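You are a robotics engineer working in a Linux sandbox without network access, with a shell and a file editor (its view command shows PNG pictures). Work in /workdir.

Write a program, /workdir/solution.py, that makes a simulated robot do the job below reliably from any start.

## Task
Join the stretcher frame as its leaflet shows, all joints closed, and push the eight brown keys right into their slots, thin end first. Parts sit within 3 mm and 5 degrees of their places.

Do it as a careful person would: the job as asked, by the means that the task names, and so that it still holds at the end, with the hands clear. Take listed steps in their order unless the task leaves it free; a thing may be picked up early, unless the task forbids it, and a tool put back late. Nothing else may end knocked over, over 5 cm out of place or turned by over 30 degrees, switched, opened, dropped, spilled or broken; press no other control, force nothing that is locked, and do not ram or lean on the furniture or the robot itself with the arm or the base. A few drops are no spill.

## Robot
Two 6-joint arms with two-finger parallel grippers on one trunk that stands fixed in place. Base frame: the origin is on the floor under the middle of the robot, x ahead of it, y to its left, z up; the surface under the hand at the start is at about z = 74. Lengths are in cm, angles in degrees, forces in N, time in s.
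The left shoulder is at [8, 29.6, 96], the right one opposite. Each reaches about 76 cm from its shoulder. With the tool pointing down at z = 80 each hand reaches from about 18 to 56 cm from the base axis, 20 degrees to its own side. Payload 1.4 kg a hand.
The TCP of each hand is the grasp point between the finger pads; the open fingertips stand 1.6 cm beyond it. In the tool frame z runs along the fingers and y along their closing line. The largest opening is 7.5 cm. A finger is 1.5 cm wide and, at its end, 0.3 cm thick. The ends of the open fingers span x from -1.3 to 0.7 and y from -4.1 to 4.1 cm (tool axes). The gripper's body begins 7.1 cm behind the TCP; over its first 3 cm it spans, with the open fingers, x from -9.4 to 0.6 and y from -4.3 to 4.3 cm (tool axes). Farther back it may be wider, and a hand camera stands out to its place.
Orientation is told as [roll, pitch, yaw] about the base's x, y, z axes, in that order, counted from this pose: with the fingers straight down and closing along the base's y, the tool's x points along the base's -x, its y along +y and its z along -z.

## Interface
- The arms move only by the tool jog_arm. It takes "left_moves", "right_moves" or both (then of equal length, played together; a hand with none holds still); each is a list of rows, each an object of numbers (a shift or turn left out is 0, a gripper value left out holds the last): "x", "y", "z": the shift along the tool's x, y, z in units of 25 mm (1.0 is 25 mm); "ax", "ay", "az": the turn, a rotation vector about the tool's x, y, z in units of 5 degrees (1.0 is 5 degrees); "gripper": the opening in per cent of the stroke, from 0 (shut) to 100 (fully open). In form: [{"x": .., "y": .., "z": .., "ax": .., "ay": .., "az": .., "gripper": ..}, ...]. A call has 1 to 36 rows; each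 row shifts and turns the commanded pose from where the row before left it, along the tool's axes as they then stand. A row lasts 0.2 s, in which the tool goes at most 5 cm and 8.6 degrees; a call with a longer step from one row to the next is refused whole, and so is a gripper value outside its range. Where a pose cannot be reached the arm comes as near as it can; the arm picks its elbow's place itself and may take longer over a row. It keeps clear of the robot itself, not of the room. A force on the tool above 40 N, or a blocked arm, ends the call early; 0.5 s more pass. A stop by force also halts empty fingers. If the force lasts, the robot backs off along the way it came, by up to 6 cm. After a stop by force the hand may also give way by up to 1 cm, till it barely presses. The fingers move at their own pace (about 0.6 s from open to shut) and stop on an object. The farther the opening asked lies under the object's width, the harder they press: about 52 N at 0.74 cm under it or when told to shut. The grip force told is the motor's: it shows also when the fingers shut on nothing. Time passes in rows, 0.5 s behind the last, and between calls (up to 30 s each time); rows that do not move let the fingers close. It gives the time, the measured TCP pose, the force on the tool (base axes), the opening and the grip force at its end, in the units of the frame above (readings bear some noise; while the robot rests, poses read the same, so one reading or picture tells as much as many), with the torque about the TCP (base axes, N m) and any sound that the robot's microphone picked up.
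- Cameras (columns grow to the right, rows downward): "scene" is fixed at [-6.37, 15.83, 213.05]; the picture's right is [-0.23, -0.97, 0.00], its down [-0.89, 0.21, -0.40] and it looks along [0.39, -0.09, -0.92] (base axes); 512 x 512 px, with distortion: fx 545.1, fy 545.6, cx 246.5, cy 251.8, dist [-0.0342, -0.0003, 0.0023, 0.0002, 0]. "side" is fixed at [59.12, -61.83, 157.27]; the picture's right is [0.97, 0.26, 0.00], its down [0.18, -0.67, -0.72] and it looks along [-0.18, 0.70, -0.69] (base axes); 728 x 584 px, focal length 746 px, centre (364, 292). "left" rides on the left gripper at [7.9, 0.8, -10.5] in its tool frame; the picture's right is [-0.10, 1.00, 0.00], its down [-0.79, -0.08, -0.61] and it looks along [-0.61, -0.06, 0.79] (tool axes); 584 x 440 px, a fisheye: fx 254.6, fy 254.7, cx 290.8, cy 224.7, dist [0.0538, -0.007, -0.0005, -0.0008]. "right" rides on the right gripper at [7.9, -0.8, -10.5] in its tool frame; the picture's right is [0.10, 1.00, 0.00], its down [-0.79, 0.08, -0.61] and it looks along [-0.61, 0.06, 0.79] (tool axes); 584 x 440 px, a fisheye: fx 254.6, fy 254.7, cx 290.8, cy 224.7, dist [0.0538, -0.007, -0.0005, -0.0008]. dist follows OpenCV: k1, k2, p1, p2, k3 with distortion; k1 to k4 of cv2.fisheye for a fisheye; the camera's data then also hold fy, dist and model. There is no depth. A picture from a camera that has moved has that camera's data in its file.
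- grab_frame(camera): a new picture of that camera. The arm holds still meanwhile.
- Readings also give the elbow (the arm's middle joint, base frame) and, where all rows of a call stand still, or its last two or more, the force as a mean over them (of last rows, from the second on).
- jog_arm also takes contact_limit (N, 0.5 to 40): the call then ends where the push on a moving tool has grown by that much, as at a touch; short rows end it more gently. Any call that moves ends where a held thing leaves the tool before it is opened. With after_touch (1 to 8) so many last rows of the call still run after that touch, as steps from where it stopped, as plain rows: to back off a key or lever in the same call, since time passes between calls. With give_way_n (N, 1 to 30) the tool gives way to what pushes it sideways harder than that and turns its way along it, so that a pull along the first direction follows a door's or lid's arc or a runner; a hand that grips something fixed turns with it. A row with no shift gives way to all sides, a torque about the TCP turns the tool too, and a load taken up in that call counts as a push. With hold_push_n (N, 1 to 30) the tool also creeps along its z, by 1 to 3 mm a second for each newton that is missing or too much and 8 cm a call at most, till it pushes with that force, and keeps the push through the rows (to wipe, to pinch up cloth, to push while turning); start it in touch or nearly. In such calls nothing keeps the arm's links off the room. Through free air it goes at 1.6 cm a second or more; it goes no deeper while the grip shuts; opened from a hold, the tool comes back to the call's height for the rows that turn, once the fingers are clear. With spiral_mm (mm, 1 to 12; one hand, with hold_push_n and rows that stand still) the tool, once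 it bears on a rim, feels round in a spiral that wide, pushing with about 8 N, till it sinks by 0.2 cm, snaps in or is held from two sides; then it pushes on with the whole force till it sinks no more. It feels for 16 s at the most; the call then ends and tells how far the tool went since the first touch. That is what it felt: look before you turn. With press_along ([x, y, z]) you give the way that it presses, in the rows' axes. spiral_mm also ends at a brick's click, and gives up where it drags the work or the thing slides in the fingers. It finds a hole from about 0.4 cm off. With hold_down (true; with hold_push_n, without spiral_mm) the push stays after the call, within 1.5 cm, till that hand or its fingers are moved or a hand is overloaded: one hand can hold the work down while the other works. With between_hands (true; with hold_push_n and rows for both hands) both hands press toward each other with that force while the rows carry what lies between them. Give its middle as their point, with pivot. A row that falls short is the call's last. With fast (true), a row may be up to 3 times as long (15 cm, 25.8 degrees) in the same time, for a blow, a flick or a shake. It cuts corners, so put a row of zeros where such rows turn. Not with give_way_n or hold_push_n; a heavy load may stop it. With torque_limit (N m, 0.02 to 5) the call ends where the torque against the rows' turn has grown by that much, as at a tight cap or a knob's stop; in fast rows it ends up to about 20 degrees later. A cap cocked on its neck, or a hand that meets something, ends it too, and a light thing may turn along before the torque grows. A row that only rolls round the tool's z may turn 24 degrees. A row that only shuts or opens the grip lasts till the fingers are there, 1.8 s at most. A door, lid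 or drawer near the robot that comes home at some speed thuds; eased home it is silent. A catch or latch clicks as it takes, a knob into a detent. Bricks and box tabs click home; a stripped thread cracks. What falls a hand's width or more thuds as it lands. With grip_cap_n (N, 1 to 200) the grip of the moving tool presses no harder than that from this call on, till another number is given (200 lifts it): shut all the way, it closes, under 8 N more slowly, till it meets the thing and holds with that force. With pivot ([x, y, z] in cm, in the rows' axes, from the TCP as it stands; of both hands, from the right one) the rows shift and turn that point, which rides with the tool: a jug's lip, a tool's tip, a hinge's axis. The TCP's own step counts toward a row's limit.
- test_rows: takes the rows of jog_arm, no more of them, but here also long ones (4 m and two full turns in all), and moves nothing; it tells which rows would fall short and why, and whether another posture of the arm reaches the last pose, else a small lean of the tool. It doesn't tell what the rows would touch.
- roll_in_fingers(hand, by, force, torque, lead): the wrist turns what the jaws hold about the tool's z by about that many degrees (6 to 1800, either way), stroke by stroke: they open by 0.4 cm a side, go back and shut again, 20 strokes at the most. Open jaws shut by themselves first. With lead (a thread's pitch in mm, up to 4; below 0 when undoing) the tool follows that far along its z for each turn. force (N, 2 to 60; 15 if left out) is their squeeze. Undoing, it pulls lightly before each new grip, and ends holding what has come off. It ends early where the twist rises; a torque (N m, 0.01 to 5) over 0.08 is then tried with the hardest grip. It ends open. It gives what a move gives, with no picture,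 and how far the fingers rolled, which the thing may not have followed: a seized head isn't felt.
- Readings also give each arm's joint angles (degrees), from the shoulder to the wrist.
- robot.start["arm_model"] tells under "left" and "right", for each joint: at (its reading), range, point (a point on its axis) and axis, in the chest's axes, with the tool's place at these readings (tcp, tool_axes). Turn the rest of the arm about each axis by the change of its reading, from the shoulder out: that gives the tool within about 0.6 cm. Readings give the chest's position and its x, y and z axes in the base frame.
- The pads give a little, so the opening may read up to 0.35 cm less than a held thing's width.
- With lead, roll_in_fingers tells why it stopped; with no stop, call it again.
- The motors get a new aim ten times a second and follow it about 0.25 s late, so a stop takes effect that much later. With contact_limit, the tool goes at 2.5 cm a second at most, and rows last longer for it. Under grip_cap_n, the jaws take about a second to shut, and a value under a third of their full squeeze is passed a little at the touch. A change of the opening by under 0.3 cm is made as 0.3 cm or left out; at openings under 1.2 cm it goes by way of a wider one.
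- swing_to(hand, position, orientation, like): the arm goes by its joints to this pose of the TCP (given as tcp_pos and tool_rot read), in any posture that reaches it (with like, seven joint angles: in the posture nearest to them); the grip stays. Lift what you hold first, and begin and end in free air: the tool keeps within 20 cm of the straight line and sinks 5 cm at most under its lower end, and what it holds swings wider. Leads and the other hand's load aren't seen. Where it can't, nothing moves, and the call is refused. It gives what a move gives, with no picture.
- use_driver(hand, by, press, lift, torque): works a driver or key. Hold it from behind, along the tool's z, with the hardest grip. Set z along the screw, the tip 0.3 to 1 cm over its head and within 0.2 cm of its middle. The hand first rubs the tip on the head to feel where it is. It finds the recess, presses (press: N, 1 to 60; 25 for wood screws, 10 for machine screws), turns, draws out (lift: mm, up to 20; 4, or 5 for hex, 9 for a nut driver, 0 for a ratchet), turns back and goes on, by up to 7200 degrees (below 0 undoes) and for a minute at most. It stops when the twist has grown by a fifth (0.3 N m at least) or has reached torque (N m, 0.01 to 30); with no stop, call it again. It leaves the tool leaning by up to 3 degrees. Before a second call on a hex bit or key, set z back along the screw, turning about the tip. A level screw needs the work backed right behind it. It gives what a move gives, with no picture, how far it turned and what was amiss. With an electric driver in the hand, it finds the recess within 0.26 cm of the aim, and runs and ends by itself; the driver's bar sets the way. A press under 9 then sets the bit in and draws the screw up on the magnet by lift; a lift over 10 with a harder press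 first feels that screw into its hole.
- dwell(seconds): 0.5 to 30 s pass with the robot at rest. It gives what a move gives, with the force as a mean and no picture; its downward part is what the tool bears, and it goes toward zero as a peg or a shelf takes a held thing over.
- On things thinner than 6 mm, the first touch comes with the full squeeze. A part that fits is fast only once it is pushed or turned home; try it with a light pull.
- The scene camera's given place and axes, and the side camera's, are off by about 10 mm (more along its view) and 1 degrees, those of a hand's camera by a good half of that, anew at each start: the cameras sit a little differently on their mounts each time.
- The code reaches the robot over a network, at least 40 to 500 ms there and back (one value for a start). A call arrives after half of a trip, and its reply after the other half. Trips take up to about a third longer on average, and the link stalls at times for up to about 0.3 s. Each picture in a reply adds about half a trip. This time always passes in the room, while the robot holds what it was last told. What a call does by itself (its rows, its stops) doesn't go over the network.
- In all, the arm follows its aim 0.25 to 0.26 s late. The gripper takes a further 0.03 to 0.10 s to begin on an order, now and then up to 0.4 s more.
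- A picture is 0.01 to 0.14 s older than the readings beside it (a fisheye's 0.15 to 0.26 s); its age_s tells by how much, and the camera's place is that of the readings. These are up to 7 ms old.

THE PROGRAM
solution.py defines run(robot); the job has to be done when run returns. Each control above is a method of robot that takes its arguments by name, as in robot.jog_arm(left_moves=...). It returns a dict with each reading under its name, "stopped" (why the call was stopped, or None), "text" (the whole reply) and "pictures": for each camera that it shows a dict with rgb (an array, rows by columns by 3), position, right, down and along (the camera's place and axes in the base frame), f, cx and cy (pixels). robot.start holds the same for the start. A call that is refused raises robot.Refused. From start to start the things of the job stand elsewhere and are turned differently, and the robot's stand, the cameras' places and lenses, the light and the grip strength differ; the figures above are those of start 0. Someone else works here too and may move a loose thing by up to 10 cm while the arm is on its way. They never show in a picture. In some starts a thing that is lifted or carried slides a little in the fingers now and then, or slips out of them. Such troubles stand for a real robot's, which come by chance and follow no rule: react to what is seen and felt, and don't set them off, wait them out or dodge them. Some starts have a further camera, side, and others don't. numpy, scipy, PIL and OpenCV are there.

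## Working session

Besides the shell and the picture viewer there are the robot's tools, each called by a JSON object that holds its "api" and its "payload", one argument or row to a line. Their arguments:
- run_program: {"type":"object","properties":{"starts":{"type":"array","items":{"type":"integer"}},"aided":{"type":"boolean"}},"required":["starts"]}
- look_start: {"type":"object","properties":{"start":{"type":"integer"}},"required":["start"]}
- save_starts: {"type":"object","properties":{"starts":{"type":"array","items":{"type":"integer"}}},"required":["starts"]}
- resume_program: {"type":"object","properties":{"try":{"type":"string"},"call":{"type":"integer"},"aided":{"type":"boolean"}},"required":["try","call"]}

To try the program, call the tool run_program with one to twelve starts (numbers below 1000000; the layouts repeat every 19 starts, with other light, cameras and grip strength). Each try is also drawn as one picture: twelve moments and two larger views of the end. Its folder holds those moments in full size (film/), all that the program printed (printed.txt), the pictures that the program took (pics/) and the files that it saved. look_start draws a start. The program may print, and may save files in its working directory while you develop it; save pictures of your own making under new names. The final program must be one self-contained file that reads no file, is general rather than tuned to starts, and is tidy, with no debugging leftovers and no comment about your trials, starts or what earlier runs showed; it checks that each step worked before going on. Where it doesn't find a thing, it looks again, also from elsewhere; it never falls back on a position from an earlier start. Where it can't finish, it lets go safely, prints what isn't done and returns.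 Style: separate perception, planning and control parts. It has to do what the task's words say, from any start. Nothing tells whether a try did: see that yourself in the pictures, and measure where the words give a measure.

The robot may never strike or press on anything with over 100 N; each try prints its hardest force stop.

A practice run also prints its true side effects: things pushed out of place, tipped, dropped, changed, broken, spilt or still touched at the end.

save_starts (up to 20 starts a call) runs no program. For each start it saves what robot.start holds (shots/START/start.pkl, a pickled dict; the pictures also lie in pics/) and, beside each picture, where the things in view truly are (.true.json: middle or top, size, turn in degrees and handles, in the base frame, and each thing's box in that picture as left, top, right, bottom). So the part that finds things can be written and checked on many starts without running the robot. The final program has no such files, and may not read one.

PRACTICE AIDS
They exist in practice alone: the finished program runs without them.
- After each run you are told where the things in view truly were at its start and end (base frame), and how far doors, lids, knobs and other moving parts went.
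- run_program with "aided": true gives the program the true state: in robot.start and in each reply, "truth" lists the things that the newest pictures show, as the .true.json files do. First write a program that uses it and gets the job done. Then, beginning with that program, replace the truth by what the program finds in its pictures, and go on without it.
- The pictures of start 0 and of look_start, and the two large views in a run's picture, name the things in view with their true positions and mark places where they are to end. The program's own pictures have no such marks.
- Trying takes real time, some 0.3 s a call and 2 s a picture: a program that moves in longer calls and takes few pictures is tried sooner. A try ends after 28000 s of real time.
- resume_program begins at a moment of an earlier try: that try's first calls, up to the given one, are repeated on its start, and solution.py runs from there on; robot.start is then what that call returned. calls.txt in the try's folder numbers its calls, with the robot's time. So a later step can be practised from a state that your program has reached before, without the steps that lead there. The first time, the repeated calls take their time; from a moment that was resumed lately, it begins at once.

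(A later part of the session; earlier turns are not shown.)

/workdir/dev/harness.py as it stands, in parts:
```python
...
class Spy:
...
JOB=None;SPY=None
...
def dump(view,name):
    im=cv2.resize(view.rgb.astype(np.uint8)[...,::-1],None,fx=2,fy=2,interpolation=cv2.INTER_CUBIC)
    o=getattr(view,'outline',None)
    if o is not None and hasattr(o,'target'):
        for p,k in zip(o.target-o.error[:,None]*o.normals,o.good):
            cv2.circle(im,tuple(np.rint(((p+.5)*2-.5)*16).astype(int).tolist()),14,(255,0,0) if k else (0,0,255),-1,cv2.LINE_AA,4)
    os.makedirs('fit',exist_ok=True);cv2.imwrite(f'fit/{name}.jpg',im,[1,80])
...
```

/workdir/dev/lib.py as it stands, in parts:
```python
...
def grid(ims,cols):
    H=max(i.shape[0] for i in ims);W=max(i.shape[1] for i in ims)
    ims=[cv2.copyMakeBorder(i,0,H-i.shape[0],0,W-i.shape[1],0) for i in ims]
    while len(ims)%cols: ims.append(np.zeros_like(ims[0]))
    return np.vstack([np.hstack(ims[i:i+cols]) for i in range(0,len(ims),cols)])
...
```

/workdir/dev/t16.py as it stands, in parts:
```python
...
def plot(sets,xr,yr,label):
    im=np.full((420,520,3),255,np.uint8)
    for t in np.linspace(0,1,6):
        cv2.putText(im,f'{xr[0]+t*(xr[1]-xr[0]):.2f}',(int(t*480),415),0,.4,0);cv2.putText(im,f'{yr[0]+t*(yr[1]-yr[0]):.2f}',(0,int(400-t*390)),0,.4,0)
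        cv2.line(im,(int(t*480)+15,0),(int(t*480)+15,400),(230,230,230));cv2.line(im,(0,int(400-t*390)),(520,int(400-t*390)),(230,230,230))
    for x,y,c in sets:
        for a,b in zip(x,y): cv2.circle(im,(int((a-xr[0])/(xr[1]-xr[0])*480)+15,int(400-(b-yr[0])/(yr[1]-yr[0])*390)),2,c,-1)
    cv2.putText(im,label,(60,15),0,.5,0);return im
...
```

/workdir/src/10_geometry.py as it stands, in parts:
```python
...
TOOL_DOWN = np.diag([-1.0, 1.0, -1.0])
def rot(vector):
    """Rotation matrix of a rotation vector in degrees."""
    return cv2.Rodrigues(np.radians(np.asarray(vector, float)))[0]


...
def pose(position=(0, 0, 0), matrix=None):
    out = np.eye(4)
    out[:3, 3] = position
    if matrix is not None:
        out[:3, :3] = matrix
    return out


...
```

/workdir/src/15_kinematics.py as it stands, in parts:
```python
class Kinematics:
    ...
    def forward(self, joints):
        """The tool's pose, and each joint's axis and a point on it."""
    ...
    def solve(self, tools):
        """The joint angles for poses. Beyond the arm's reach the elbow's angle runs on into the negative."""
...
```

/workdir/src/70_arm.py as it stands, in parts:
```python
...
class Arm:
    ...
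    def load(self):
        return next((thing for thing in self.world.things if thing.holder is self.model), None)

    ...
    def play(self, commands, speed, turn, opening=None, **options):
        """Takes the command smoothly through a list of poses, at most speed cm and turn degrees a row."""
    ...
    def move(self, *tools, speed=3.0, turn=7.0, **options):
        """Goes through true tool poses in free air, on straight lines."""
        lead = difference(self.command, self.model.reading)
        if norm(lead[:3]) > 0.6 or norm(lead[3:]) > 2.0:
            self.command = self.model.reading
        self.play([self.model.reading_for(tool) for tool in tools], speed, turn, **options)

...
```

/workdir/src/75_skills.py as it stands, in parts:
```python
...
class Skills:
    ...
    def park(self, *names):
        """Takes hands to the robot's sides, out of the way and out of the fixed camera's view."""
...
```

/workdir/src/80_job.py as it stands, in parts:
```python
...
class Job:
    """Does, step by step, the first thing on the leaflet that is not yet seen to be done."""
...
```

```bash
cd /workdir && cat src/45_eyes.py src/50_holds.py dev/ex17.py
```

```text
# ======================================================================================
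# Perception: the bench's free area, and keeping every part in sight
# ======================================================================================

CELL = 0.25
MAP_X, MAP_Y = np.arange(5, 100, CELL), np.arange(-70, 80, CELL)
SURE_HEIGHT, TALLEST = 79.5, 93.0       # an unknown thing is taken to reach the first, and may reach the second
KEY_HEIGHTS = KEY_THICK / 2 + np.array([TABLE_Z + RACK_TOP, TABLE_Z, BAR_TOP, TABLE_Z + RACK_PLATE])


def cells_of(points):
    """Index of the map's cells under points."""
    return tuple(np.clip(((points[..., k] - axis[0]) / CELL + 0.5).astype(np.int32), 0, len(axis) - 1)
                 for k, axis in enumerate((MAP_X, MAP_Y)))


class Terrain:
    """Where the bench is bare, and how high the things that aren't the job's may reach, from a scene picture."""

    def __init__(self, view, things):
        bare = (view.colours.bench > 0.5) | (cv2.dilate(silhouette(view, things), disc(3)) > 0)
        bare = cv2.morphologyEx(bare.astype(np.uint8), cv2.MORPH_CLOSE, disc(3))
        bare = cv2.morphologyEx(bare, cv2.MORPH_OPEN, disc(3)) * view.usable
        self.top = np.full((len(MAP_X), len(MAP_Y)), TALLEST, np.float32)
        for z in (90, 87, 84, 82, SURE_HEIGHT, TABLE_Z):
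            self.top[overhead(view, bare, MAP_X, MAP_Y, z) > 0.5] = z
        green = overhead(view, view.colours.bench, MAP_X, MAP_Y, TABLE_Z) > 0.5
        green = cv2.morphologyEx(green.astype(np.uint8), cv2.MORPH_OPEN, disc(2))
        columns = green.sum(0) * CELL > 15
        ys, starts = MAP_Y[columns], MAP_X[green.argmax(0)[columns]]
        lines = lattice(np.arange(10, 45, 0.2), np.linspace(-0.06, 0.06, 25))
        votes = np.exp(-((lines[:, :1] + lines[:, 1:] * ys - starts) / 0.3) ** 2).sum(1)
        front, slope = lines[votes.argmax()]
        inward = MAP_X[:, None] - front - slope * MAP_Y
        self.bench = (self.top == TABLE_Z) & (inward > 0) & (MAP_Y > ys.min()) & (MAP_Y < ys.max())
        self.top[inward < 1.5] = TABLE_Z


class Eyes:
    """Takes pictures, keeps the world up to date with them and finds parts that are not where they were."""

    def __init__(self, robot):
        self.robot, self.world = robot, World(robot.start)
        self.terrain = None

    def look(self, camera):
        world = self.world
        view = world.view_of(camera, self.robot.grab_frame(camera=camera)["pictures"][camera])
        misfits = world.observe(view, world.things)
        found = [thing for thing in misfits if self.follow(view, thing)]
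        found += self.find_lost(view)
        if found:
            world.observe(view, found)
        self.tell_apart(view)
        return view

    def survey(self):
        """Looks at the whole bench from the fixed camera."""
        view = self.look("scene")
        if self.terrain is None or not any(thing.lost for thing in self.world.all):
            self.terrain = Terrain(view, self.world.things)

    def follow(self, view, thing):
        """Tries for a thing that doesn't fit its place whether it lies close by; it is lost if it is plainly gone."""
        if thing.holder:
            self.world.loosen([thing], (0.5, 0.2, 0.5, 5, 8, 5), thing.holder.tool)
            return True
        if thing.shown < 15 or not (view.hand or absent(view, thing)):
            return False
        body = snapped(view, thing.shape, thing.pose, [b for b in view.bodies if b is not thing])
        if view.hand and body.share > 0.7 and body.matched >= 15:
            self.world.loosen([thing], (0.5, 0.5, 0, 0, 0, 4))
            thing.pose = body.pose
            return True
        if thing.shape is not RACK and absent(view, thing):
            thing.lost = True
            self.world.update(view)
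        return False

    def find_lost(self, view):
        """Searches a picture for the lost things: near their last place, or all over the bench."""
        found = []
        for group in ([self.world.rack], self.world.longs, self.world.pieces, self.world.keys):
            lost = [thing for thing in group if thing.lost]
            if not lost:
                continue
            if group is self.world.keys and not self.world.rack.lost and all(key.pose is None for key in lost):
                centre, radius = self.world.rack.pose[:3, 3], 12
            elif view.hand:
                centre, radius = apply(view.pose, (0, 0, view.pose[2, 3] - TABLE_Z)), 22
            else:
                centre, radius = np.array([52.0, 8.0]), 50
            for body in sorted(self.sightings(view, lost[0].shape, centre, radius), key=lambda b: -b.merit):
                if lost and self.may_lie(body.shape, body.pose):
                    thing = min(lost, key=lambda t: 0 if t.pose is None else norm(t.pose[:2, 3] - body.pose[:2, 3]))
                    self.adopt(view, thing, body)
                    found.append(thing)
                    lost.remove(thing)
        return found

    def sightings(self, view, shape, centre, radius):
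        """Yields the bodies of this kind that a picture shows beside those that are accounted for."""
        heights = KEY_HEIGHTS if shape is KEY else [TABLE_Z if shape is RACK else BAR_Z]
        shapes = (SHORT, BRACE) if shape in (SHORT, BRACE) else (shape,)
        for height in heights:
            for rough in itertools.islice(search(view, shapes[0], height, view.bodies, centre, radius), 14):
                if not self.may_lie(shape, rough):
                    continue
                body = max((snapped(view, kind, rough @ flat(0, 0, 0, end), view.bodies)
                            for kind in shapes for end in ((0, 180) if shape is KEY else (0,))), key=lambda b: b.merit)
                if body.merit > (0.5 if view.hand else 0.25 if shape is RACK else 0.4) and body.matched >= 8:
                    yield body

    def may_lie(self, shape, where):
        """Whether there is room for a thing at this pose and, for a key, something for it to lie on."""
        spine = apply(where, lattice(np.linspace(-0.7, 0.7, 9) * shape.half[0], [0], [0]))
        support = TABLE_Z
        for other in self.world.things:
            local = np.abs(apply(inverse(other.pose), spine))
            over = (local[:, :2] < other.shape.half[:2]).all(1) & (other.holder is None)
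            if over.any() and (shape is not KEY or other.shape is KEY):
                return False
            if over[4]:
                on_rail = abs(local[4, 1] - RAIL_AT) < RAIL_WIDTH / 2
                support = TABLE_Z + (RACK_TOP if on_rail else RACK_PLATE) if other.shape is RACK else BAR_TOP
        if shape is not KEY:
            return True
        ring = cells_of(apply(where, lattice((-2.5, 0, 2.5), (-2, 2), [0])))
        if support == TABLE_Z and (self.terrain is None or self.terrain.bench[ring].mean() < 0.8):
            return False
        return abs(where[2, 3] - KEY_THICK / 2 - support) < 0.1

    def adopt(self, view, thing, body):
        """Takes a body that was found in a picture for a lost thing."""
        where = body.pose
        if thing.pose is not None and thing.shape is not KEY and where[:3, 0] @ thing.pose[:3, 0] < 0:
            where = where @ flat(0, 0, 0, 180)
        rough = 3.0 if thing.pose is None else 1.5
        askew = (0.3, 4, 4) if thing.shape is KEY and thing.pose is not None else (0.003, 0.02, 0.02)
        if thing.pose is None:
            thing.shape = body.shape
        self.world.put(thing, where, (rough, rough, *askew, 6))
        thing.facing = 0.0
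        self.world.update(view)

    def tell_apart(self, view):
        """Gathers evidence on which bar is stamped, which piece is the brace and where the holes face."""
        world = self.world
        seen = [thing for thing in view.seen if not thing.holder and not thing.lost]
        for bar in set(seen) & set(world.longs):
            bar.stamp = max(bar.stamp, stamp_cue(view, bar))
        if not self.brace_known():
            for piece in set(seen) & set(world.pieces):
                others = [body for body in view.bodies if body is not piece]
                brace, short = (snapped(view, shape, piece.pose, others) for shape in (BRACE, SHORT))
                piece.narrow += (brace.merit - short.merit) * min(short.shown / 100, 1)
            for piece in world.pieces:
                shape = BRACE if piece is max(world.pieces, key=lambda p: p.narrow) else SHORT
                if shape is not piece.shape and not piece.lost:
                    world.loosen([piece], (0.3, 0.3, 0, 0, 0, 1))
                piece.shape = shape
        for bar in seen:
            if view.hand and bar.shape in (LONG, SHORT):
                bar.facing = min(bar.facing + hole_cue(view, bar), 8.0)
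                if bar.facing < 0:
                    bar.pose, bar.facing = bar.pose @ flat(0, 0, 0, 180), -bar.facing

    def brace_known(self):
        second, first = sorted(piece.narrow for piece in self.world.pieces)[1:]
        return first - second > 0.8

    def stamp_known(self):
        other, stamped = sorted(bar.stamp for bar in self.world.longs)
        return stamped > 0.025 and stamped > 2 * other


# ======================================================================================
# Planning: the frame's layout and the ways to take hold of its parts
# ======================================================================================

FRAME_DEPTH = BAR_WIDTH + 2 * SHORT_HALF        # from the stamped bar's middle to the other long bar's
STAGING_GAP = TENON_LENGTH + 0.6                # how far from home a part is laid down before it is slid in
LEAST_WAIT = FRAME_DEPTH + 2 * STAGING_GAP      # where the other long bar leaves just enough room for that
KEY_HOME, KEY_ENTRY, KEY_READY = 2.4, 1.6, -1.2     # depths of a key's tip in its slot
KEY_SPAN = BAR_WIDTH + 2 * KEY_HALF - KEY_HOME
KEY_SLANT = 7.0                                 # the second key of a corner passes the first at this angle

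# Homes in the stamped bar's frame; the slots of the short bars face inward.
SHORT_HOMES = [flat(side * CORNER_AT, FRAME_DEPTH / 2, 0, side * 90) for side in (1, -1)]
BRACE_HOMES = [flat(0, FRAME_DEPTH / 2, 0, yaw) for yaw in (90, -90)]
CLOSING_HOME = flat(0, FRAME_DEPTH, 0, 180)

Hold = namedtuple("Hold", "tool opening cost skew")
Zone = namedtuple("Zone", "pose half")


class Holds:
    """A family of tool poses in a part's frame, as arrays."""

    def __init__(self, holds):
        self.holds = holds
        self.tools, self.openings, self.costs, self.skews = (np.array(column) for column in zip(*holds))

    def __getitem__(self, index):
        return self.holds[index]


def tool_at(tip, flip, pitch, skew):
    """The tool with its fingertips about a point: pitched about its closing line, then skewed about the part's x."""
    matrix = rot((skew, 0, 0)) @ rot((0, pitch, 0)) @ rot((0, 0, flip)) @ TOOL_DOWN
    return pose(tip - matrix @ (0.1, 0, 1.6), matrix)


def tip_drop(pitch, skew, opening):
    """How far the fingertips' lowest corner lies under their middle."""
    return 0.6 * abs(np.sin(np.radians(pitch))) + (opening / 2 + 0.3) * abs(np.sin(np.radians(skew)))


def bar_hold(width, at, flip, pitch, skew):
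    """A skewed hold bears on the far top edge and low on the near face; the bar then rolls flat against the pads."""
    sine, cosine = np.sin(np.radians(abs(skew))), np.cos(np.radians(skew))
    opening = width * cosine + 2.7 * sine + (1.2 if skew else 1.6)
    height = 0.5 + tip_drop(pitch, skew, opening) - BAR_HEIGHT / 2
    aside = (0.35 - height) * np.tan(np.radians(skew))
    cost = 0.08 * abs(at) + (pitch / 30) ** 2 + (skew / 12) ** 2
    return Hold(tool_at(np.array([at, aside, height]), flip, pitch, skew), opening, cost, skew)


def key_hold(flip, pitch, skew):
    """Keys are held by the head, with the fingertips hardly under their lower face."""
    tip = np.array([-2.0, 0, tip_drop(pitch, 0, 0) - 0.18])
    return Hold(tool_at(tip, flip, pitch, skew), 3.2, (pitch / 9) ** 2 + (skew / 12) ** 2, skew)


@functools.cache
def holds_for(shape):
    """The upright holds on a part, and all holds: those once for each skew, in the same order."""
    if shape is KEY:
        holds = [key_hold(flip, pitch, skew) for skew in (0, 8, -8, 16, -16, 23, -23)
                 for flip in (0, 180) for pitch in (0, 7, -7, 14, -14)]
    else:
        places = (0, 3, -3, 4.5, -4.5) if shape is LONG else (0, 1.5, -1.5, 5, -5)
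        holds = [bar_hold(2 * shape.corners[0, :, 1].max(), at, flip, pitch, skew)
                 for skew in (0, 8, -8, 15, -15, 21, -21) for at in places for flip in (0, 180)
                 for pitch in (0, 12, -12, 24, -24, 35, -35, 45, -45)]
    return Holds([hold for hold in holds if not hold.skew]), Holds(holds)


@functools.cache
def hooks_for(shape):
    """Shut fingers laid over a bar's far top edge, or a tenon's, to draw it nearer."""
    edges = [(at, shape.corners[0, :, 1].max(), BAR_HEIGHT / 2, flip) for flip in (0, 180)
             for at in ((0, 6, -6, 12, -12, 18, -18) if shape is LONG else (0, 5.5, -5.5))]
    if shape is not LONG:
        edges += [(at, TENON_WIDTH / 2, TENON_HEIGHT / 2, flip) for at, flip in ((8.3, 0), (-8.3, 180))]
    hooks = []
    for (at, half, top, flip), side, lean, pitch in itertools.product(edges, (1, -1), range(30, 63, 4),
                                                                      (0, 15, -15, 30, -30)):
        tool = tool_at(np.array([at, side * half, top]), flip, pitch, side * lean)
        tool = tool @ pose((0, 0.45 * np.sign(tool[2, 1]), 1.0))
        hooks.append(Hold(tool, 0.0, (lean / 30) ** 2 + (pitch / 30) ** 2, side * lean))
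    return Holds(hooks)


@functools.cache
def squeezes_for(corner):
    """Jaws across a key that is home and its bar, in the key's frame; corner is the side of a key to keep clear of."""
    holds = []
    for flip, pitch, skew in itertools.product((90, -90), (0, 12, -12, 22, -22), (0, 7, -7, 13, -13)):
        turn = flat(0, 0, 0, 90)
        tool = turn @ tool_at(np.zeros(3), flip - 90, pitch, skew)
        if tool[1, 0] * corner < 0 and tool[1, 2] * corner < -0.01:
            continue
        aside = -corner * (0.25 if tool[1, 0] * corner > 0 else 0.5)
        inner = -KEY_SPAN / 2 * tool[2, 1] * np.sign(tool[0, 1])
        tool = shifted(tool, (KEY_SPAN / 2 - KEY_HALF, aside, tip_drop(pitch, 0, 0) - 0.55 - inner))
        holds.append(Hold(tool, 7.5, (pitch / 15) ** 2 + (skew / 7) ** 2 + abs(aside), skew))
    return Holds(holds)


class Slot:
    """A key slot. corner is the side, in the key's frame, on which the corner's first key stands (0: it is the first)."""

    def __init__(self, bar, at):
        self.bar, self.at = bar, at
        self.corner = np.sign(at) if bar.shape is SHORT else 0

    def key_at(self, depth, slanted=False):
        """The pose of a key whose tip is this deep in the slot."""
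        tip = flat(self.at, BAR_WIDTH / 2 - depth, 0, -90 + slanted * self.corner * KEY_SLANT)
        return self.bar.pose @ tip @ pose((-KEY_HALF, 0, 0))

    def tip_of(self, key):
        """Where a key's tip is: its depth, and how far it is to the side and above."""
        return apply(inverse(self.key_at(0)) @ key.pose, (KEY_HALF, 0, 0)) - (KEY_HALF, 0, 0)

    def holds(self, key):
        depth, aside, above = self.tip_of(key)
        return 0.3 < depth < KEY_HOME + 0.7 and abs(aside) < 0.7 and abs(above) < 0.6


def slots_of(longs, shorts):
    """The eight slots in the leaflet's order."""
    return ([Slot(bar, side * LONG_SLOT_AT) for bar in longs for side in (1, -1)]
            + [Slot(bar, side * SHORT_SLOT_AT) for bar in shorts for side in (1, -1)])


@functools.cache
def footprint(shape):
    """Points that cover a part's underside."""
    points = []
    for block in shape.corners[shape.material != HOLE]:
        (x0, y0, z), (x1, y1, _) = block.min(0), block.max(0)
        points.append(lattice(np.linspace(x0, x1, int((x1 - x0) / 1.3) + 2), (y0, 0, y1), [z]))
    return np.vstack(points)


def zones_at(shape, where, margin=0.3):
    """The areas that must be free to lay a bar down at this pose: its own, and that of the fingers."""
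    return [Zone(where, shape.half[:2] + margin), Zone(where, np.array([5.5, 3.6]) + margin)]


def within(points, zones):
    """For each row of points, whether any of them lies in a zone."""
    hit = np.zeros(points.shape[:-2], bool)
    for zone in zones:
        hit |= (np.abs(apply(inverse(zone.pose), points)[..., :2]) < zone.half).all(-1).any(-1)
    return hit


def restore(robot,path):
    global JOB,SPY
    SPY=Spy(robot);u=_U(open(path,'rb'));u.robot=SPY;SPY.n,JOB=u.load();return JOB
def run(robot):
    J=restore(robot,'/workdir/runs/022_start14/ck/0132.pkl');K=J.skills;W=J.world;F=J.frame=Frame(W);J.planner.joined=[F.stamped]
    bar=F.pieces[0] if F.lined_up(F.pieces[0],4) else F.pieces[1]
    g=J.planner.hold_for([bar.pose],holds_for(bar.shape)[0],bar)
    arm=K.take(bar,g.name,g.hold);arm.grip(0,3);arm.nudge(-.2*UP);J.eyes.look(arm.name)
    z0=arm.tool[2,3]
    def go(gap,aside):
        T=F.place_of(bar,gap)@flat(0,aside,0)
        D=T@inverse(level(bar.pose,BAR_Z));tool=D@arm.tool;tool[2,3]=z0
        arm.steer(tool,speed=.5,turn=.2,shift=.05);K.jolt(F);W.loosen([bar],(.04,.02,.04,.2,.4,.2),arm.tool);J.eyes.look(arm.name)
    for amp in (0,1.2):
        for aside in (0,.1,-.1,.2,-.2):
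            say('TRIAL',amp,aside);go(2.55,aside)
            if abs(abs(F.misfit(bar).aside)-abs(aside))>.04: go(2.5,aside)
            d=-F.stamped.pose[:3,1];c=arm.command;n=8
            arm.play([nudged(c,np.r_[d*1.2*k/n,0,0,amp*(-1)**k*(k<n)]) for k in range(1,n+1)],.15,1.2)
            s0=F.stamped.pose;K.jolt(F);W.loosen([bar],(.04,.02,.04,.2,.4,.2),arm.tool);J.eyes.look(arm.name);say('RESULT',amp,aside,round(F.misfit(bar).gap,2),difference(F.stamped.pose,s0))
            arm.nudge(-d*1.5,.3);K.jolt(F);J.eyes.look(arm.name)
```

```bash
cd /workdir && cat src/15_kinematics.py && cat build.sh && cat > dev/ex18.py <<'EOF'
def run(robot):
    global JOB,SPY
    SPY=Spy(robot);J=JOB=Job(SPY);K=J.skills;rng=np.random.default_rng(1);out=[]
    for name,p in (('right',(42,-15,86)),('left',(55,20,86))):
        arm=K.arms[name];kin=arm.model.kinematics
        arm.move(pose(p,rot((0,0,30))@TOOL_DOWN))
        def go(c,speed=1.0):
            arm.play([kin.forward(c)[0]],speed,3.0);out.append((name,c.copy(),arm.model.joints.copy(),np.array(SPY.last[name+'_ft_force'])))
        c0=kin.solve(arm.command);c=c0.copy()
        for k in range(36):
            c=c+0.12*np.where((k+np.array([4,6,8,3,5,7]))//9%2,1,-1)*np.array([1,1,1,2,2,2]);go(c)
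        for k in range(14):
            c=c0+rng.normal(size=6)*np.array([1.5,1.5,1.5,3,3,3]);go(c,(.2,1,3)[k%3])
        K.park(name)
    pickle.dump(out,open('out.pkl','wb'))
EOF
./build.sh dev/harness.py dev/ex18.py
```

```text
class Kinematics:
    """One arm's six joints, from the model that the robot gives."""

    def __init__(self, model, chest):
        used = [i for i, axis in enumerate(model["axis"]) if np.any(axis)]
        self.used = used
        self.at, self.range = np.array(model["at"])[used], np.array(model["range"])[used]
        self.axes = unit(np.array(model["axis"])[used]) @ chest[:3, :3].T
        self.points = apply(chest, np.array(model["point"])[used])
        tool_axes = Rotation.from_matrix(np.array(model["tool_axes"]).T).as_matrix()
        self.tool = chest @ pose(model["tcp"], tool_axes)
        self.base = self.points[0]
        roll = self.axes[5]
        wrist = self.points[5] + roll * ((self.points[4] - self.points[5]) @ roll)
        self.wrist_in_tool = apply(inverse(self.tool), wrist)
        self.roll_in_tool = self.tool[:3, :3].T @ roll
        self.radial = unit(np.cross(self.axes[1], UP))
        self.chain = [self.in_plane(p) for p in (*self.points[1:4], wrist)]

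    def in_plane(self, points):
        """Points as complex numbers in the plane of the unswung arm."""
        return (points - self.base) @ self.radial + 1j * points[..., 2]

    def forward(self, joints):
        """The tool's pose, and each joint's axis and a point on it."""
        whole, axes, points = np.eye(4), [], []
        for axis, point, turn in zip(self.axes, self.points, joints - self.at):
            axes.append(whole[:3, :3] @ axis)
            points.append(apply(whole, point))
            matrix = rot(axis * turn)
            whole = whole @ pose(point - matrix @ point, matrix)
        return whole @ self.tool, np.array(axes), np.array(points)

    def solve(self, tools):
        """The joint angles for poses. Beyond the arm's reach the elbow's angle runs on into the negative."""
        offset = apply(tools, self.wrist_in_tool) - self.base
        swing = angle_about(self.axes[0], self.radial, offset)
        offset, roll, side = (turned(v, self.axes[0], -swing)
                              for v in (offset, tools[..., :3, :3] @ self.roll_in_tool, tools[..., :3, 0]))
        pitch = angle_about(self.axes[1], self.axes[5], roll)
        shoulder, elbow, hinge, wrist = self.chain
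        reach = self.in_plane(offset + self.base) + (hinge - wrist) * np.exp(-1j * np.radians(pitch)) - shoulder
        upper, fore = abs(elbow - shoulder), abs(hinge - elbow)
        cosine = (abs(reach) ** 2 + upper ** 2 - fore ** 2) / (2 * upper * abs(reach))
        upper_arm = upper * np.exp(1j * (np.angle(reach) + np.arccos(np.clip(cosine, -1, 1))))
        first = -np.degrees(np.angle(upper_arm / (elbow - shoulder)))
        second = -np.degrees(np.angle((reach - upper_arm) / (hinge - elbow)))
        roll, side = (turned(v, self.axes[1], -pitch) for v in (roll, side))
        lean = angle_about(self.axes[4], self.axes[5], roll)
        twist = angle_about(self.axes[5], self.tool[:3, 0], turned(side, self.axes[4], -lean))
        joints = wrap(self.at + np.stack([swing, first, second - first, pitch - second, lean, twist], -1))
        joints[..., 2] -= 8 * np.maximum(abs(reach) - upper - fore, 0)
        return joints

    def margin(self, joints):
        """Degrees left to the nearest joint limit. A nearly straight arm sways, so the elbow has a limit of its own."""
        room = np.minimum(joints - self.range[:, 0], self.range[:, 1] - joints)
        room[..., 2] = np.minimum((joints[..., 2] - 38.0) / 2, self.range[2, 1] - joints[..., 2])
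        return room.min(-1)


#!/bin/bash
# build.sh [dev files...] : src + dev files -> solution.py
cd /workdir; cat src/*.py "$@" > solution.py; python3 -m py_compile solution.py && rm -rf __pycache__
```

{"api": "run_program", "payload": {
  "starts": [3,14]
}}

```text
start 3: the program crashed; ended at 71 s after 52 calls; force stops 0; side effects: none; picture: runs/024_start3/film.png
truly, at the start (base frame, cm): stamped stretcher bar middle [54.6, 14.2, 75.7], turned -89.0 degrees; long stretcher bar middle [25.6, 5.6, 75.7], turned 88.0 degrees; short stretcher bar middle [39.2, 13.3, 75.7], turned 83.0 degrees; short stretcher bar middle [34.6, 39.1, 75.7], turned -111.0 degrees; cross brace middle [55.2, 39.6, 75.7], turned -93.0 degrees; canvas key middle [36.1, -10.6, 75.9], turned 177.0 degrees; canvas key middle [35.7, -18.6, 75.9], turned 177.0 degrees; canvas key middle [41.3, -10.9, 75.9], turned 177.0 degrees; canvas key middle [40.9, -18.9, 75.9], turned 177.0 degrees; canvas key middle [46.5, -11.2, 75.9], turned 177.0 degrees; canvas key middle [46.1, -19.2, 75.9], turned 177.0 degrees; canvas key middle [51.7, -11.5, 75.9], turned 177.0 degrees; canvas key middle [51.3, -19.5, 75.9], turned 177.0 degrees; paint box middle [43.8, -47.0, 75.3], turned -90.0 degrees; green small tube middle [44.4, -40.4, 75.4], turned -90.0 degrees; yellow small tube middle [44.4, -53.6, 75.4], turned 90.0 degrees
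truly, at the end (base frame, cm): stamped stretcher bar middle [54.6, 14.2, 75.7], turned -89.0 degrees; long stretcher bar middle [25.6, 5.6, 75.7], turned 88.0 degrees; short stretcher bar middle [39.2, 13.3, 75.7], turned 83.0 degrees; short stretcher bar middle [34.6, 39.1, 75.7], turned -111.0 degrees; cross brace middle [55.2, 39.6, 75.7], turned -93.0 degrees; canvas key middle [36.1, -10.6, 75.9], turned 177.0 degrees; canvas key middle [35.7, -18.6, 75.9], turned 177.0 degrees; canvas key middle [41.3, -10.9, 75.9], turned 177.0 degrees; canvas key middle [40.9, -18.9, 75.9], turned 177.0 degrees; canvas key middle [46.5, -11.2, 75.9], turned 177.0 degrees; canvas key middle [46.1, -19.2, 75.9], turned 177.0 degrees; canvas key middle [51.7, -11.5, 75.9], turned 177.0 degrees; canvas key middle [51.3, -19.5, 75.9], turned 177.0 degrees; yellow small tube middle [44.4, -53.6, 75.4], turned 90.0 degrees; paint box middle [43.8, -47.0, 75.3], turned -90.0 degrees; green small tube middle [44.4, -40.4, 75.4], turned -90.0 degrees
Traceback (most recent call last):
  File "solution.py", line 2545, in run
    arm.move(pose(p,rot((0,0,30))@TOOL_DOWN))
    ~~~~~~~~^^^^^^^^^^^^^^^^^^^^^^^^^^^^^^^^^
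  File "solution.py", line 1907, in move
    self.play([self.model.reading_for(tool) for tool in tools], speed, turn, **options)
    ~~~~~~~~~^^^^^^^^^^^^^^^^^^^^^^^^^^^^^^^^^^^^^^^^^^^^^^^^^^^^^^^^^^^^^^^^^^^^^^^^^^
  File "solution.py", line 1884, in play
    raise Setback("the arm would be stretched")
<run_path>.Setback: the arm would be stretched

start 14: the program crashed; ended at 72 s after 52 calls; force stops 0; side effects: none; picture: runs/024_start14/film.png
truly, at the start (base frame, cm): stamped stretcher bar middle [62.6, 10.1, 75.7], turned -92.0 degrees; long stretcher bar middle [31.0, 9.9, 75.7], turned 92.0 degrees; short stretcher bar middle [47.4, -0.1, 75.7], turned 63.0 degrees; short stretcher bar middle [45.4, 30.0, 75.7], turned 121.0 degrees; cross brace middle [48.4, 19.1, 75.7], turned -100.0 degrees; canvas key middle [39.8, -18.7, 75.9], turned -174.0 degrees; canvas key middle [40.7, -26.7, 75.9], turned -174.0 degrees; canvas key middle [45.0, -18.2, 75.9], turned -174.0 degrees; canvas key middle [45.9, -26.1, 75.9], turned -174.0 degrees; canvas key middle [50.2, -17.6, 75.9], turned -174.0 degrees; canvas key middle [51.1, -25.5, 75.9], turned -174.0 degrees; canvas key middle [55.3, -17.0, 75.9], turned -174.0 degrees; canvas key middle [56.2, -24.9, 75.9], turned -174.0 degrees; key rest middle [48.1, -22.3, 74.8], turned -84.0 degrees; green small tube middle [49.4, -45.4, 75.4], turned -90.0 degrees; black small tube middle [54.6, -45.4, 75.4], turned -90.0 degrees
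truly, at the end (base frame, cm): stamped stretcher bar middle [62.6, 10.1, 75.7], turned -92.0 degrees; long stretcher bar middle [31.0, 9.9, 75.7], turned 92.0 degrees; short stretcher bar middle [47.4, -0.1, 75.7], turned 63.0 degrees; short stretcher bar middle [45.4, 30.0, 75.7], turned 121.0 degrees; cross brace middle [48.4, 19.1, 75.7], turned -100.0 degrees; canvas key middle [39.8, -18.7, 75.9], turned -174.0 degrees; canvas key middle [40.7, -26.7, 75.9], turned -174.0 degrees; canvas key middle [45.0, -18.2, 75.9], turned -174.0 degrees; canvas key middle [45.9, -26.1, 75.9], turned -174.0 degrees; canvas key middle [50.2, -17.6, 75.9], turned -174.0 degrees; canvas key middle [51.1, -25.5, 75.9], turned -174.0 degrees; canvas key middle [55.3, -17.0, 75.9], turned -174.0 degrees; canvas key middle [56.2, -24.9, 75.9], turned -174.0 degrees; paint box middle [48.8, -52.0, 75.3], turned -90.0 degrees; green small tube middle [49.4, -45.4, 75.4], turned -90.0 degrees; yellow small tube middle [49.4, -58.6, 75.4], turned 90.0 degrees
Traceback (most recent call last):
  File "solution.py", line 2545, in run
    arm.move(pose(p,rot((0,0,30))@TOOL_DOWN))
    ~~~~~~~~^^^^^^^^^^^^^^^^^^^^^^^^^^^^^^^^^
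  File "solution.py", line 1907, in move
    self.play([self.model.reading_for(tool) for tool in tools], speed, turn, **options)
    ~~~~~~~~~^^^^^^^^^^^^^^^^^^^^^^^^^^^^^^^^^^^^^^^^^^^^^^^^^^^^^^^^^^^^^^^^^^^^^^^^^^
  File "solution.py", line 1884, in play
    raise Setback("the arm would be stretched")
<run_path>.Setback: the arm would be stretched
```

```bash
cd /workdir && sed -i "s/('left',(55,20,86))/('left',(48,20,84))/" dev/ex18.py && ./build.sh dev/harness.py dev/ex18.py
```

```text
(no output)
```

{"api": "run_program", "payload": {
  "starts": [3,14]
}}

```text
start 3: the program ran to its end; ended at 147 s after 104 calls; force stops 0; side effects: none; picture: runs/025_start3/film.png
truly, at the start (base frame, cm): stamped stretcher bar middle [54.6, 14.2, 75.7], turned -89.0 degrees; long stretcher bar middle [25.6, 5.6, 75.7], turned 88.0 degrees; short stretcher bar middle [39.2, 13.3, 75.7], turned 83.0 degrees; short stretcher bar middle [34.6, 39.1, 75.7], turned -111.0 degrees; cross brace middle [55.2, 39.6, 75.7], turned -93.0 degrees; canvas key middle [36.1, -10.6, 75.9], turned 177.0 degrees; canvas key middle [35.7, -18.6, 75.9], turned 177.0 degrees; canvas key middle [41.3, -10.9, 75.9], turned 177.0 degrees; canvas key middle [40.9, -18.9, 75.9], turned 177.0 degrees; canvas key middle [46.5, -11.2, 75.9], turned 177.0 degrees; canvas key middle [46.1, -19.2, 75.9], turned 177.0 degrees; canvas key middle [51.7, -11.5, 75.9], turned 177.0 degrees; canvas key middle [51.3, -19.5, 75.9], turned 177.0 degrees; paint box middle [43.8, -47.0, 75.3], turned -90.0 degrees; green small tube middle [44.4, -40.4, 75.4], turned -90.0 degrees; yellow small tube middle [44.4, -53.6, 75.4], turned 90.0 degrees
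truly, at the end (base frame, cm): stamped stretcher bar middle [54.6, 14.2, 75.7], turned -89.0 degrees; long stretcher bar middle [25.6, 5.6, 75.7], turned 88.0 degrees; short stretcher bar middle [39.2, 13.3, 75.7], turned 83.0 degrees; short stretcher bar middle [34.6, 39.1, 75.7], turned -111.0 degrees; cross brace middle [55.2, 39.6, 75.7], turned -93.0 degrees; canvas key middle [36.1, -10.6, 75.9], turned 177.0 degrees; canvas key middle [35.7, -18.6, 75.9], turned 177.0 degrees; canvas key middle [41.3, -10.9, 75.9], turned 177.0 degrees; canvas key middle [40.9, -18.9, 75.9], turned 177.0 degrees; canvas key middle [46.5, -11.2, 75.9], turned 177.0 degrees; canvas key middle [46.1, -19.2, 75.9], turned 177.0 degrees; canvas key middle [51.7, -11.5, 75.9], turned 177.0 degrees; canvas key middle [51.3, -19.5, 75.9], turned 177.0 degrees; dipper cup middle [29.0, 56.5, 75.7], turned 90.0 degrees; dipper cup middle [37.0, 56.5, 75.7], turned 90.0 degrees; head rail middle [29.0, 68.5, 74.6], turned -90.0 degrees

start 14: the program ran to its end; ended at 150 s after 104 calls; force stops 0; side effects: none; picture: runs/025_start14/film.png
truly, at the start (base frame, cm): stamped stretcher bar middle [62.6, 10.1, 75.7], turned -92.0 degrees; long stretcher bar middle [31.0, 9.9, 75.7], turned 92.0 degrees; short stretcher bar middle [47.4, -0.1, 75.7], turned 63.0 degrees; short stretcher bar middle [45.4, 30.0, 75.7], turned 121.0 degrees; cross brace middle [48.4, 19.1, 75.7], turned -100.0 degrees; canvas key middle [39.8, -18.7, 75.9], turned -174.0 degrees; canvas key middle [40.7, -26.7, 75.9], turned -174.0 degrees; canvas key middle [45.0, -18.2, 75.9], turned -174.0 degrees; canvas key middle [45.9, -26.1, 75.9], turned -174.0 degrees; canvas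 key middle [50.2, -17.6, 75.9], turned -174.0 degrees; canvas key middle [51.1, -25.5, 75.9], turned -174.0 degrees; canvas key middle [55.3, -17.0, 75.9], turned -174.0 degrees; canvas key middle [56.2, -24.9, 75.9], turned -174.0 degrees; key rest middle [48.1, -22.3, 74.8], turned -84.0 degrees; green small tube middle [49.4, -45.4, 75.4], turned -90.0 degrees; black small tube middle [54.6, -45.4, 75.4], turned -90.0 degrees
truly, at the end (base frame, cm): stamped stretcher bar middle [62.6, 10.1, 75.7], turned -92.0 degrees; long stretcher bar middle [31.0, 9.9, 75.7], turned 92.0 degrees; short stretcher bar middle [47.4, -0.1, 75.7], turned 63.0 degrees; short stretcher bar middle [45.4, 30.0, 75.7], turned 121.0 degrees; cross brace middle [48.4, 19.1, 75.7], turned -100.0 degrees; canvas key middle [39.8, -18.7, 75.9], turned -174.0 degrees; canvas key middle [40.7, -26.7, 75.9], turned -174.0 degrees; canvas key middle [45.0, -18.2, 75.9], turned -174.0 degrees; canvas key middle [45.9, -26.1, 75.9], turned -174.0 degrees; canvas key middle [50.2, -17.6, 75.9], turned -174.0 degrees; canvas key middle [51.1, -25.5, 75.9], turned -174.0 degrees; canvas key middle [55.3, -17.0, 75.9], turned -174.0 degrees; canvas key middle [56.2, -24.9, 75.9], turned -174.0 degrees; dipper cup middle [34.0, 51.5, 75.7], turned 90.0 degrees; head rail middle [34.0, 63.5, 74.6], turned -90.0 degrees; dipper cup middle [42.0, 51.5, 75.7], turned 90.0 degrees
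```

```bash
cd /workdir && cat > dev/pl18.py <<'EOF'
import pickle,numpy as np,matplotlib;matplotlib.use('Agg');import matplotlib.pyplot as plt
fig,ax=plt.subplots(4,6,figsize=(18,10));r=0
for run in ('025_start3','025_start14'):
    o=pickle.load(open(f'runs/{run}/out.pkl','rb'))
    for h in ('right','left'):
        c=np.array([x[1] for x in o if x[0]==h]);q=np.array([x[2] for x in o if x[0]==h])
        for j in range(6):
            ax[r,j].plot(c[:36,j]-c[0,j],q[:36,j]-c[0,j],'.-');ax[r,j].grid();ax[r,j].set_title(f'{run} {h} j{j}')
        dq=np.diff(q,axis=0)[35:];lag=(c-q)[36:]
        print(run,h)
        for j in range(6):
            print('  ',j,'up',np.round(lag[dq[:,j]>.3,j],2),'down',np.round(lag[dq[:,j]<-.3,j],2))
        r+=1
plt.tight_layout();plt.savefig('pics/p.png',dpi=80)
EOF
python3 dev/pl18.py
```

```text
Traceback (most recent call last):
  File "/workdir/dev/pl18.py", line 1, in <module>
    import pickle,numpy as np,matplotlib;matplotlib.use('Agg');import matplotlib.pyplot as plt
    ^^^^^^^^^^^^^^^^^^^^^^^^^^^^^^^^^^^^
ModuleNotFoundError: No module named 'matplotlib'
```

```bash
cd /workdir && cat > dev/pl18.py <<'EOF'
import pickle,numpy as np,cv2
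np.set_printoptions(precision=2,suppress=True,linewidth=200)
im=np.full((4*250,6*250,3),255,np.uint8);r=0
for run in ('025_start3','025_start14'):
    o=pickle.load(open(f'runs/{run}/out.pkl','rb'))
    for h in ('right','left'):
        c=np.array([x[1] for x in o if x[0]==h]);q=np.array([x[2] for x in o if x[0]==h])
        for j in range(6):
            s=150 if j<3 else 75;m=c[:36,j].mean()
            P=np.stack([(c[:36,j]-m)*s+125+250*j,-(q[:36,j]-m)*s+125+250*r],1).astype(np.int32)
            cv2.line(im,(250*j,250*r+250),(250*j+250,250*r),(200,200,200));cv2.rectangle(im,(250*j,250*r),(250*j+250,250*r+250),(0,0,0))
            cv2.polylines(im,[P],False,(255,0,0),1,cv2.LINE_AA)
            for p in P: cv2.circle(im,tuple(p.tolist()),2,(0,0,255),-1)
        dq=np.diff(q,axis=0)[35:];lag=(c-q)[36:]
        print(run,h)
        for j in range(6):
            print('  ',j,'up',np.round(lag[dq[:,j]>.3,j],2),'down',np.round(lag[dq[:,j]<-.3,j],2))
        r+=1
cv2.imwrite('pics/p.png',im)
EOF
python3 dev/pl18.py
```

```text
025_start3 right
   0 up [ 0.12  0.18  0.07 -0.04  0.23] down [ 0.08 -0.05 -0.03 -0.02  0.  ]
   1 up [-0.17  0.13  0.18  0.15  0.23 -0.05 -0.41] down [-0.1  -0.14 -0.41 -0.21 -0.43]
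   2 up [-0.22  0.24 -0.09  0.02  0.46  0.43] down [-0.16 -0.16  0.24]
   3 up [ 0.44  0.25 -0.04  0.26  0.08 -0.08] down [-0.7  -0.19 -0.06 -0.3   0.24  0.12 -0.08 -0.31]
   4 up [0.57 0.15 0.21 0.29 0.09 0.39 0.46] down [-0.31 -0.36 -0.44 -0.47 -0.22 -0.17]
   5 up [0.32 0.22 0.4  0.32 0.12] down [-0.23 -0.15 -0.3  -0.25]
025_start3 left
   0 up [ 0.05 -0.05  0.    0.04  0.09 -0.04 -0.   -0.  ] down [-0.02 -0.17 -0.16 -0.14]
   1 up [-0.21  0.01 -0.14  0.05  0.05 -0.23] down [-0.03 -0.41 -0.41 -0.23]
   2 up [-0.27  0.03  0.19  0.22  0.38  0.17] down [ 0.58 -0.23  0.43  0.31  0.35 -0.05 -0.24]
   3 up [ 0.14  0.05 -0.18 -0.25  0.3  -0.1 ] down [ 0.03 -0.4  -0.22 -0.3  -0.49 -0.06]
   4 up [0.34 0.48 0.3  0.47 0.15 0.37 0.31 0.41] down [-0.21 -0.05 -0.28 -0.43  0.01 -0.26]
   5 up [0.32 0.35 0.17 0.21 0.23 0.29 0.35] down [-0.4  -0.55 -0.46 -0.4  -0.59 -0.32]
025_start14 right
   0 up [ 0.1   0.24  0.18 -0.04  0.09  0.04] down [-0.01 -0.01 -0.01  0.12  0.04]
   1 up [-0.13  0.02  0.05 -0.04 -0.06  0.03] down [-0.19 -0.21 -0.32 -0.07 -0.32 -0.44]
   2 up [ 0.07  0.15  0.01  0.23  0.12 -0.03  0.24] down [0.31 0.2  0.22 0.07 0.01]
   3 up [ 0.3  -0.05  0.1   0.15  0.42  0.28] down [-0.31 -0.25 -0.12 -0.12 -0.37 -0.05 -0.29]
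   4 up [0.69 0.23 0.24 0.51 0.44 0.61 0.48] down [-0.1  -0.28 -0.29 -0.38 -0.17 -0.2 ]
   5 up [0.45 0.14 0.24 0.1  0.11 0.06] down [-0.21 -0.4  -0.08  0.02 -0.41]
025_start14 left
   0 up [-0.09 -0.13 -0.01 -0.05  0.04  0.06  0.01 -0.07] down [-0.09 -0.18 -0.13 -0.03]
   1 up [ 0.06 -0.04 -0.21 -0.26 -0.07] down [-0.24 -0.25 -0.21 -0.36]
   2 up [0.49 0.21 0.45 0.14 0.46 0.06] down [ 0.12  0.16  0.06 -0.09  0.22  0.47 -0.2 ]
   3 up [ 0.14  0.22 -0.02  0.16  0.32  0.2 ] down [-0.26 -0.04 -0.42 -0.14 -0.52 -0.39]
   4 up [0.13 0.32 0.02 0.4  0.16 0.18 0.38 0.16] down [-0.2  -0.09 -0.29 -0.29 -0.19]
   5 up [-0.02  0.28 -0.01  0.15  0.38  0.3   0.17] down [-0.12 -0.42 -0.26 -0.29 -0.69 -0.29 -0.11]
```

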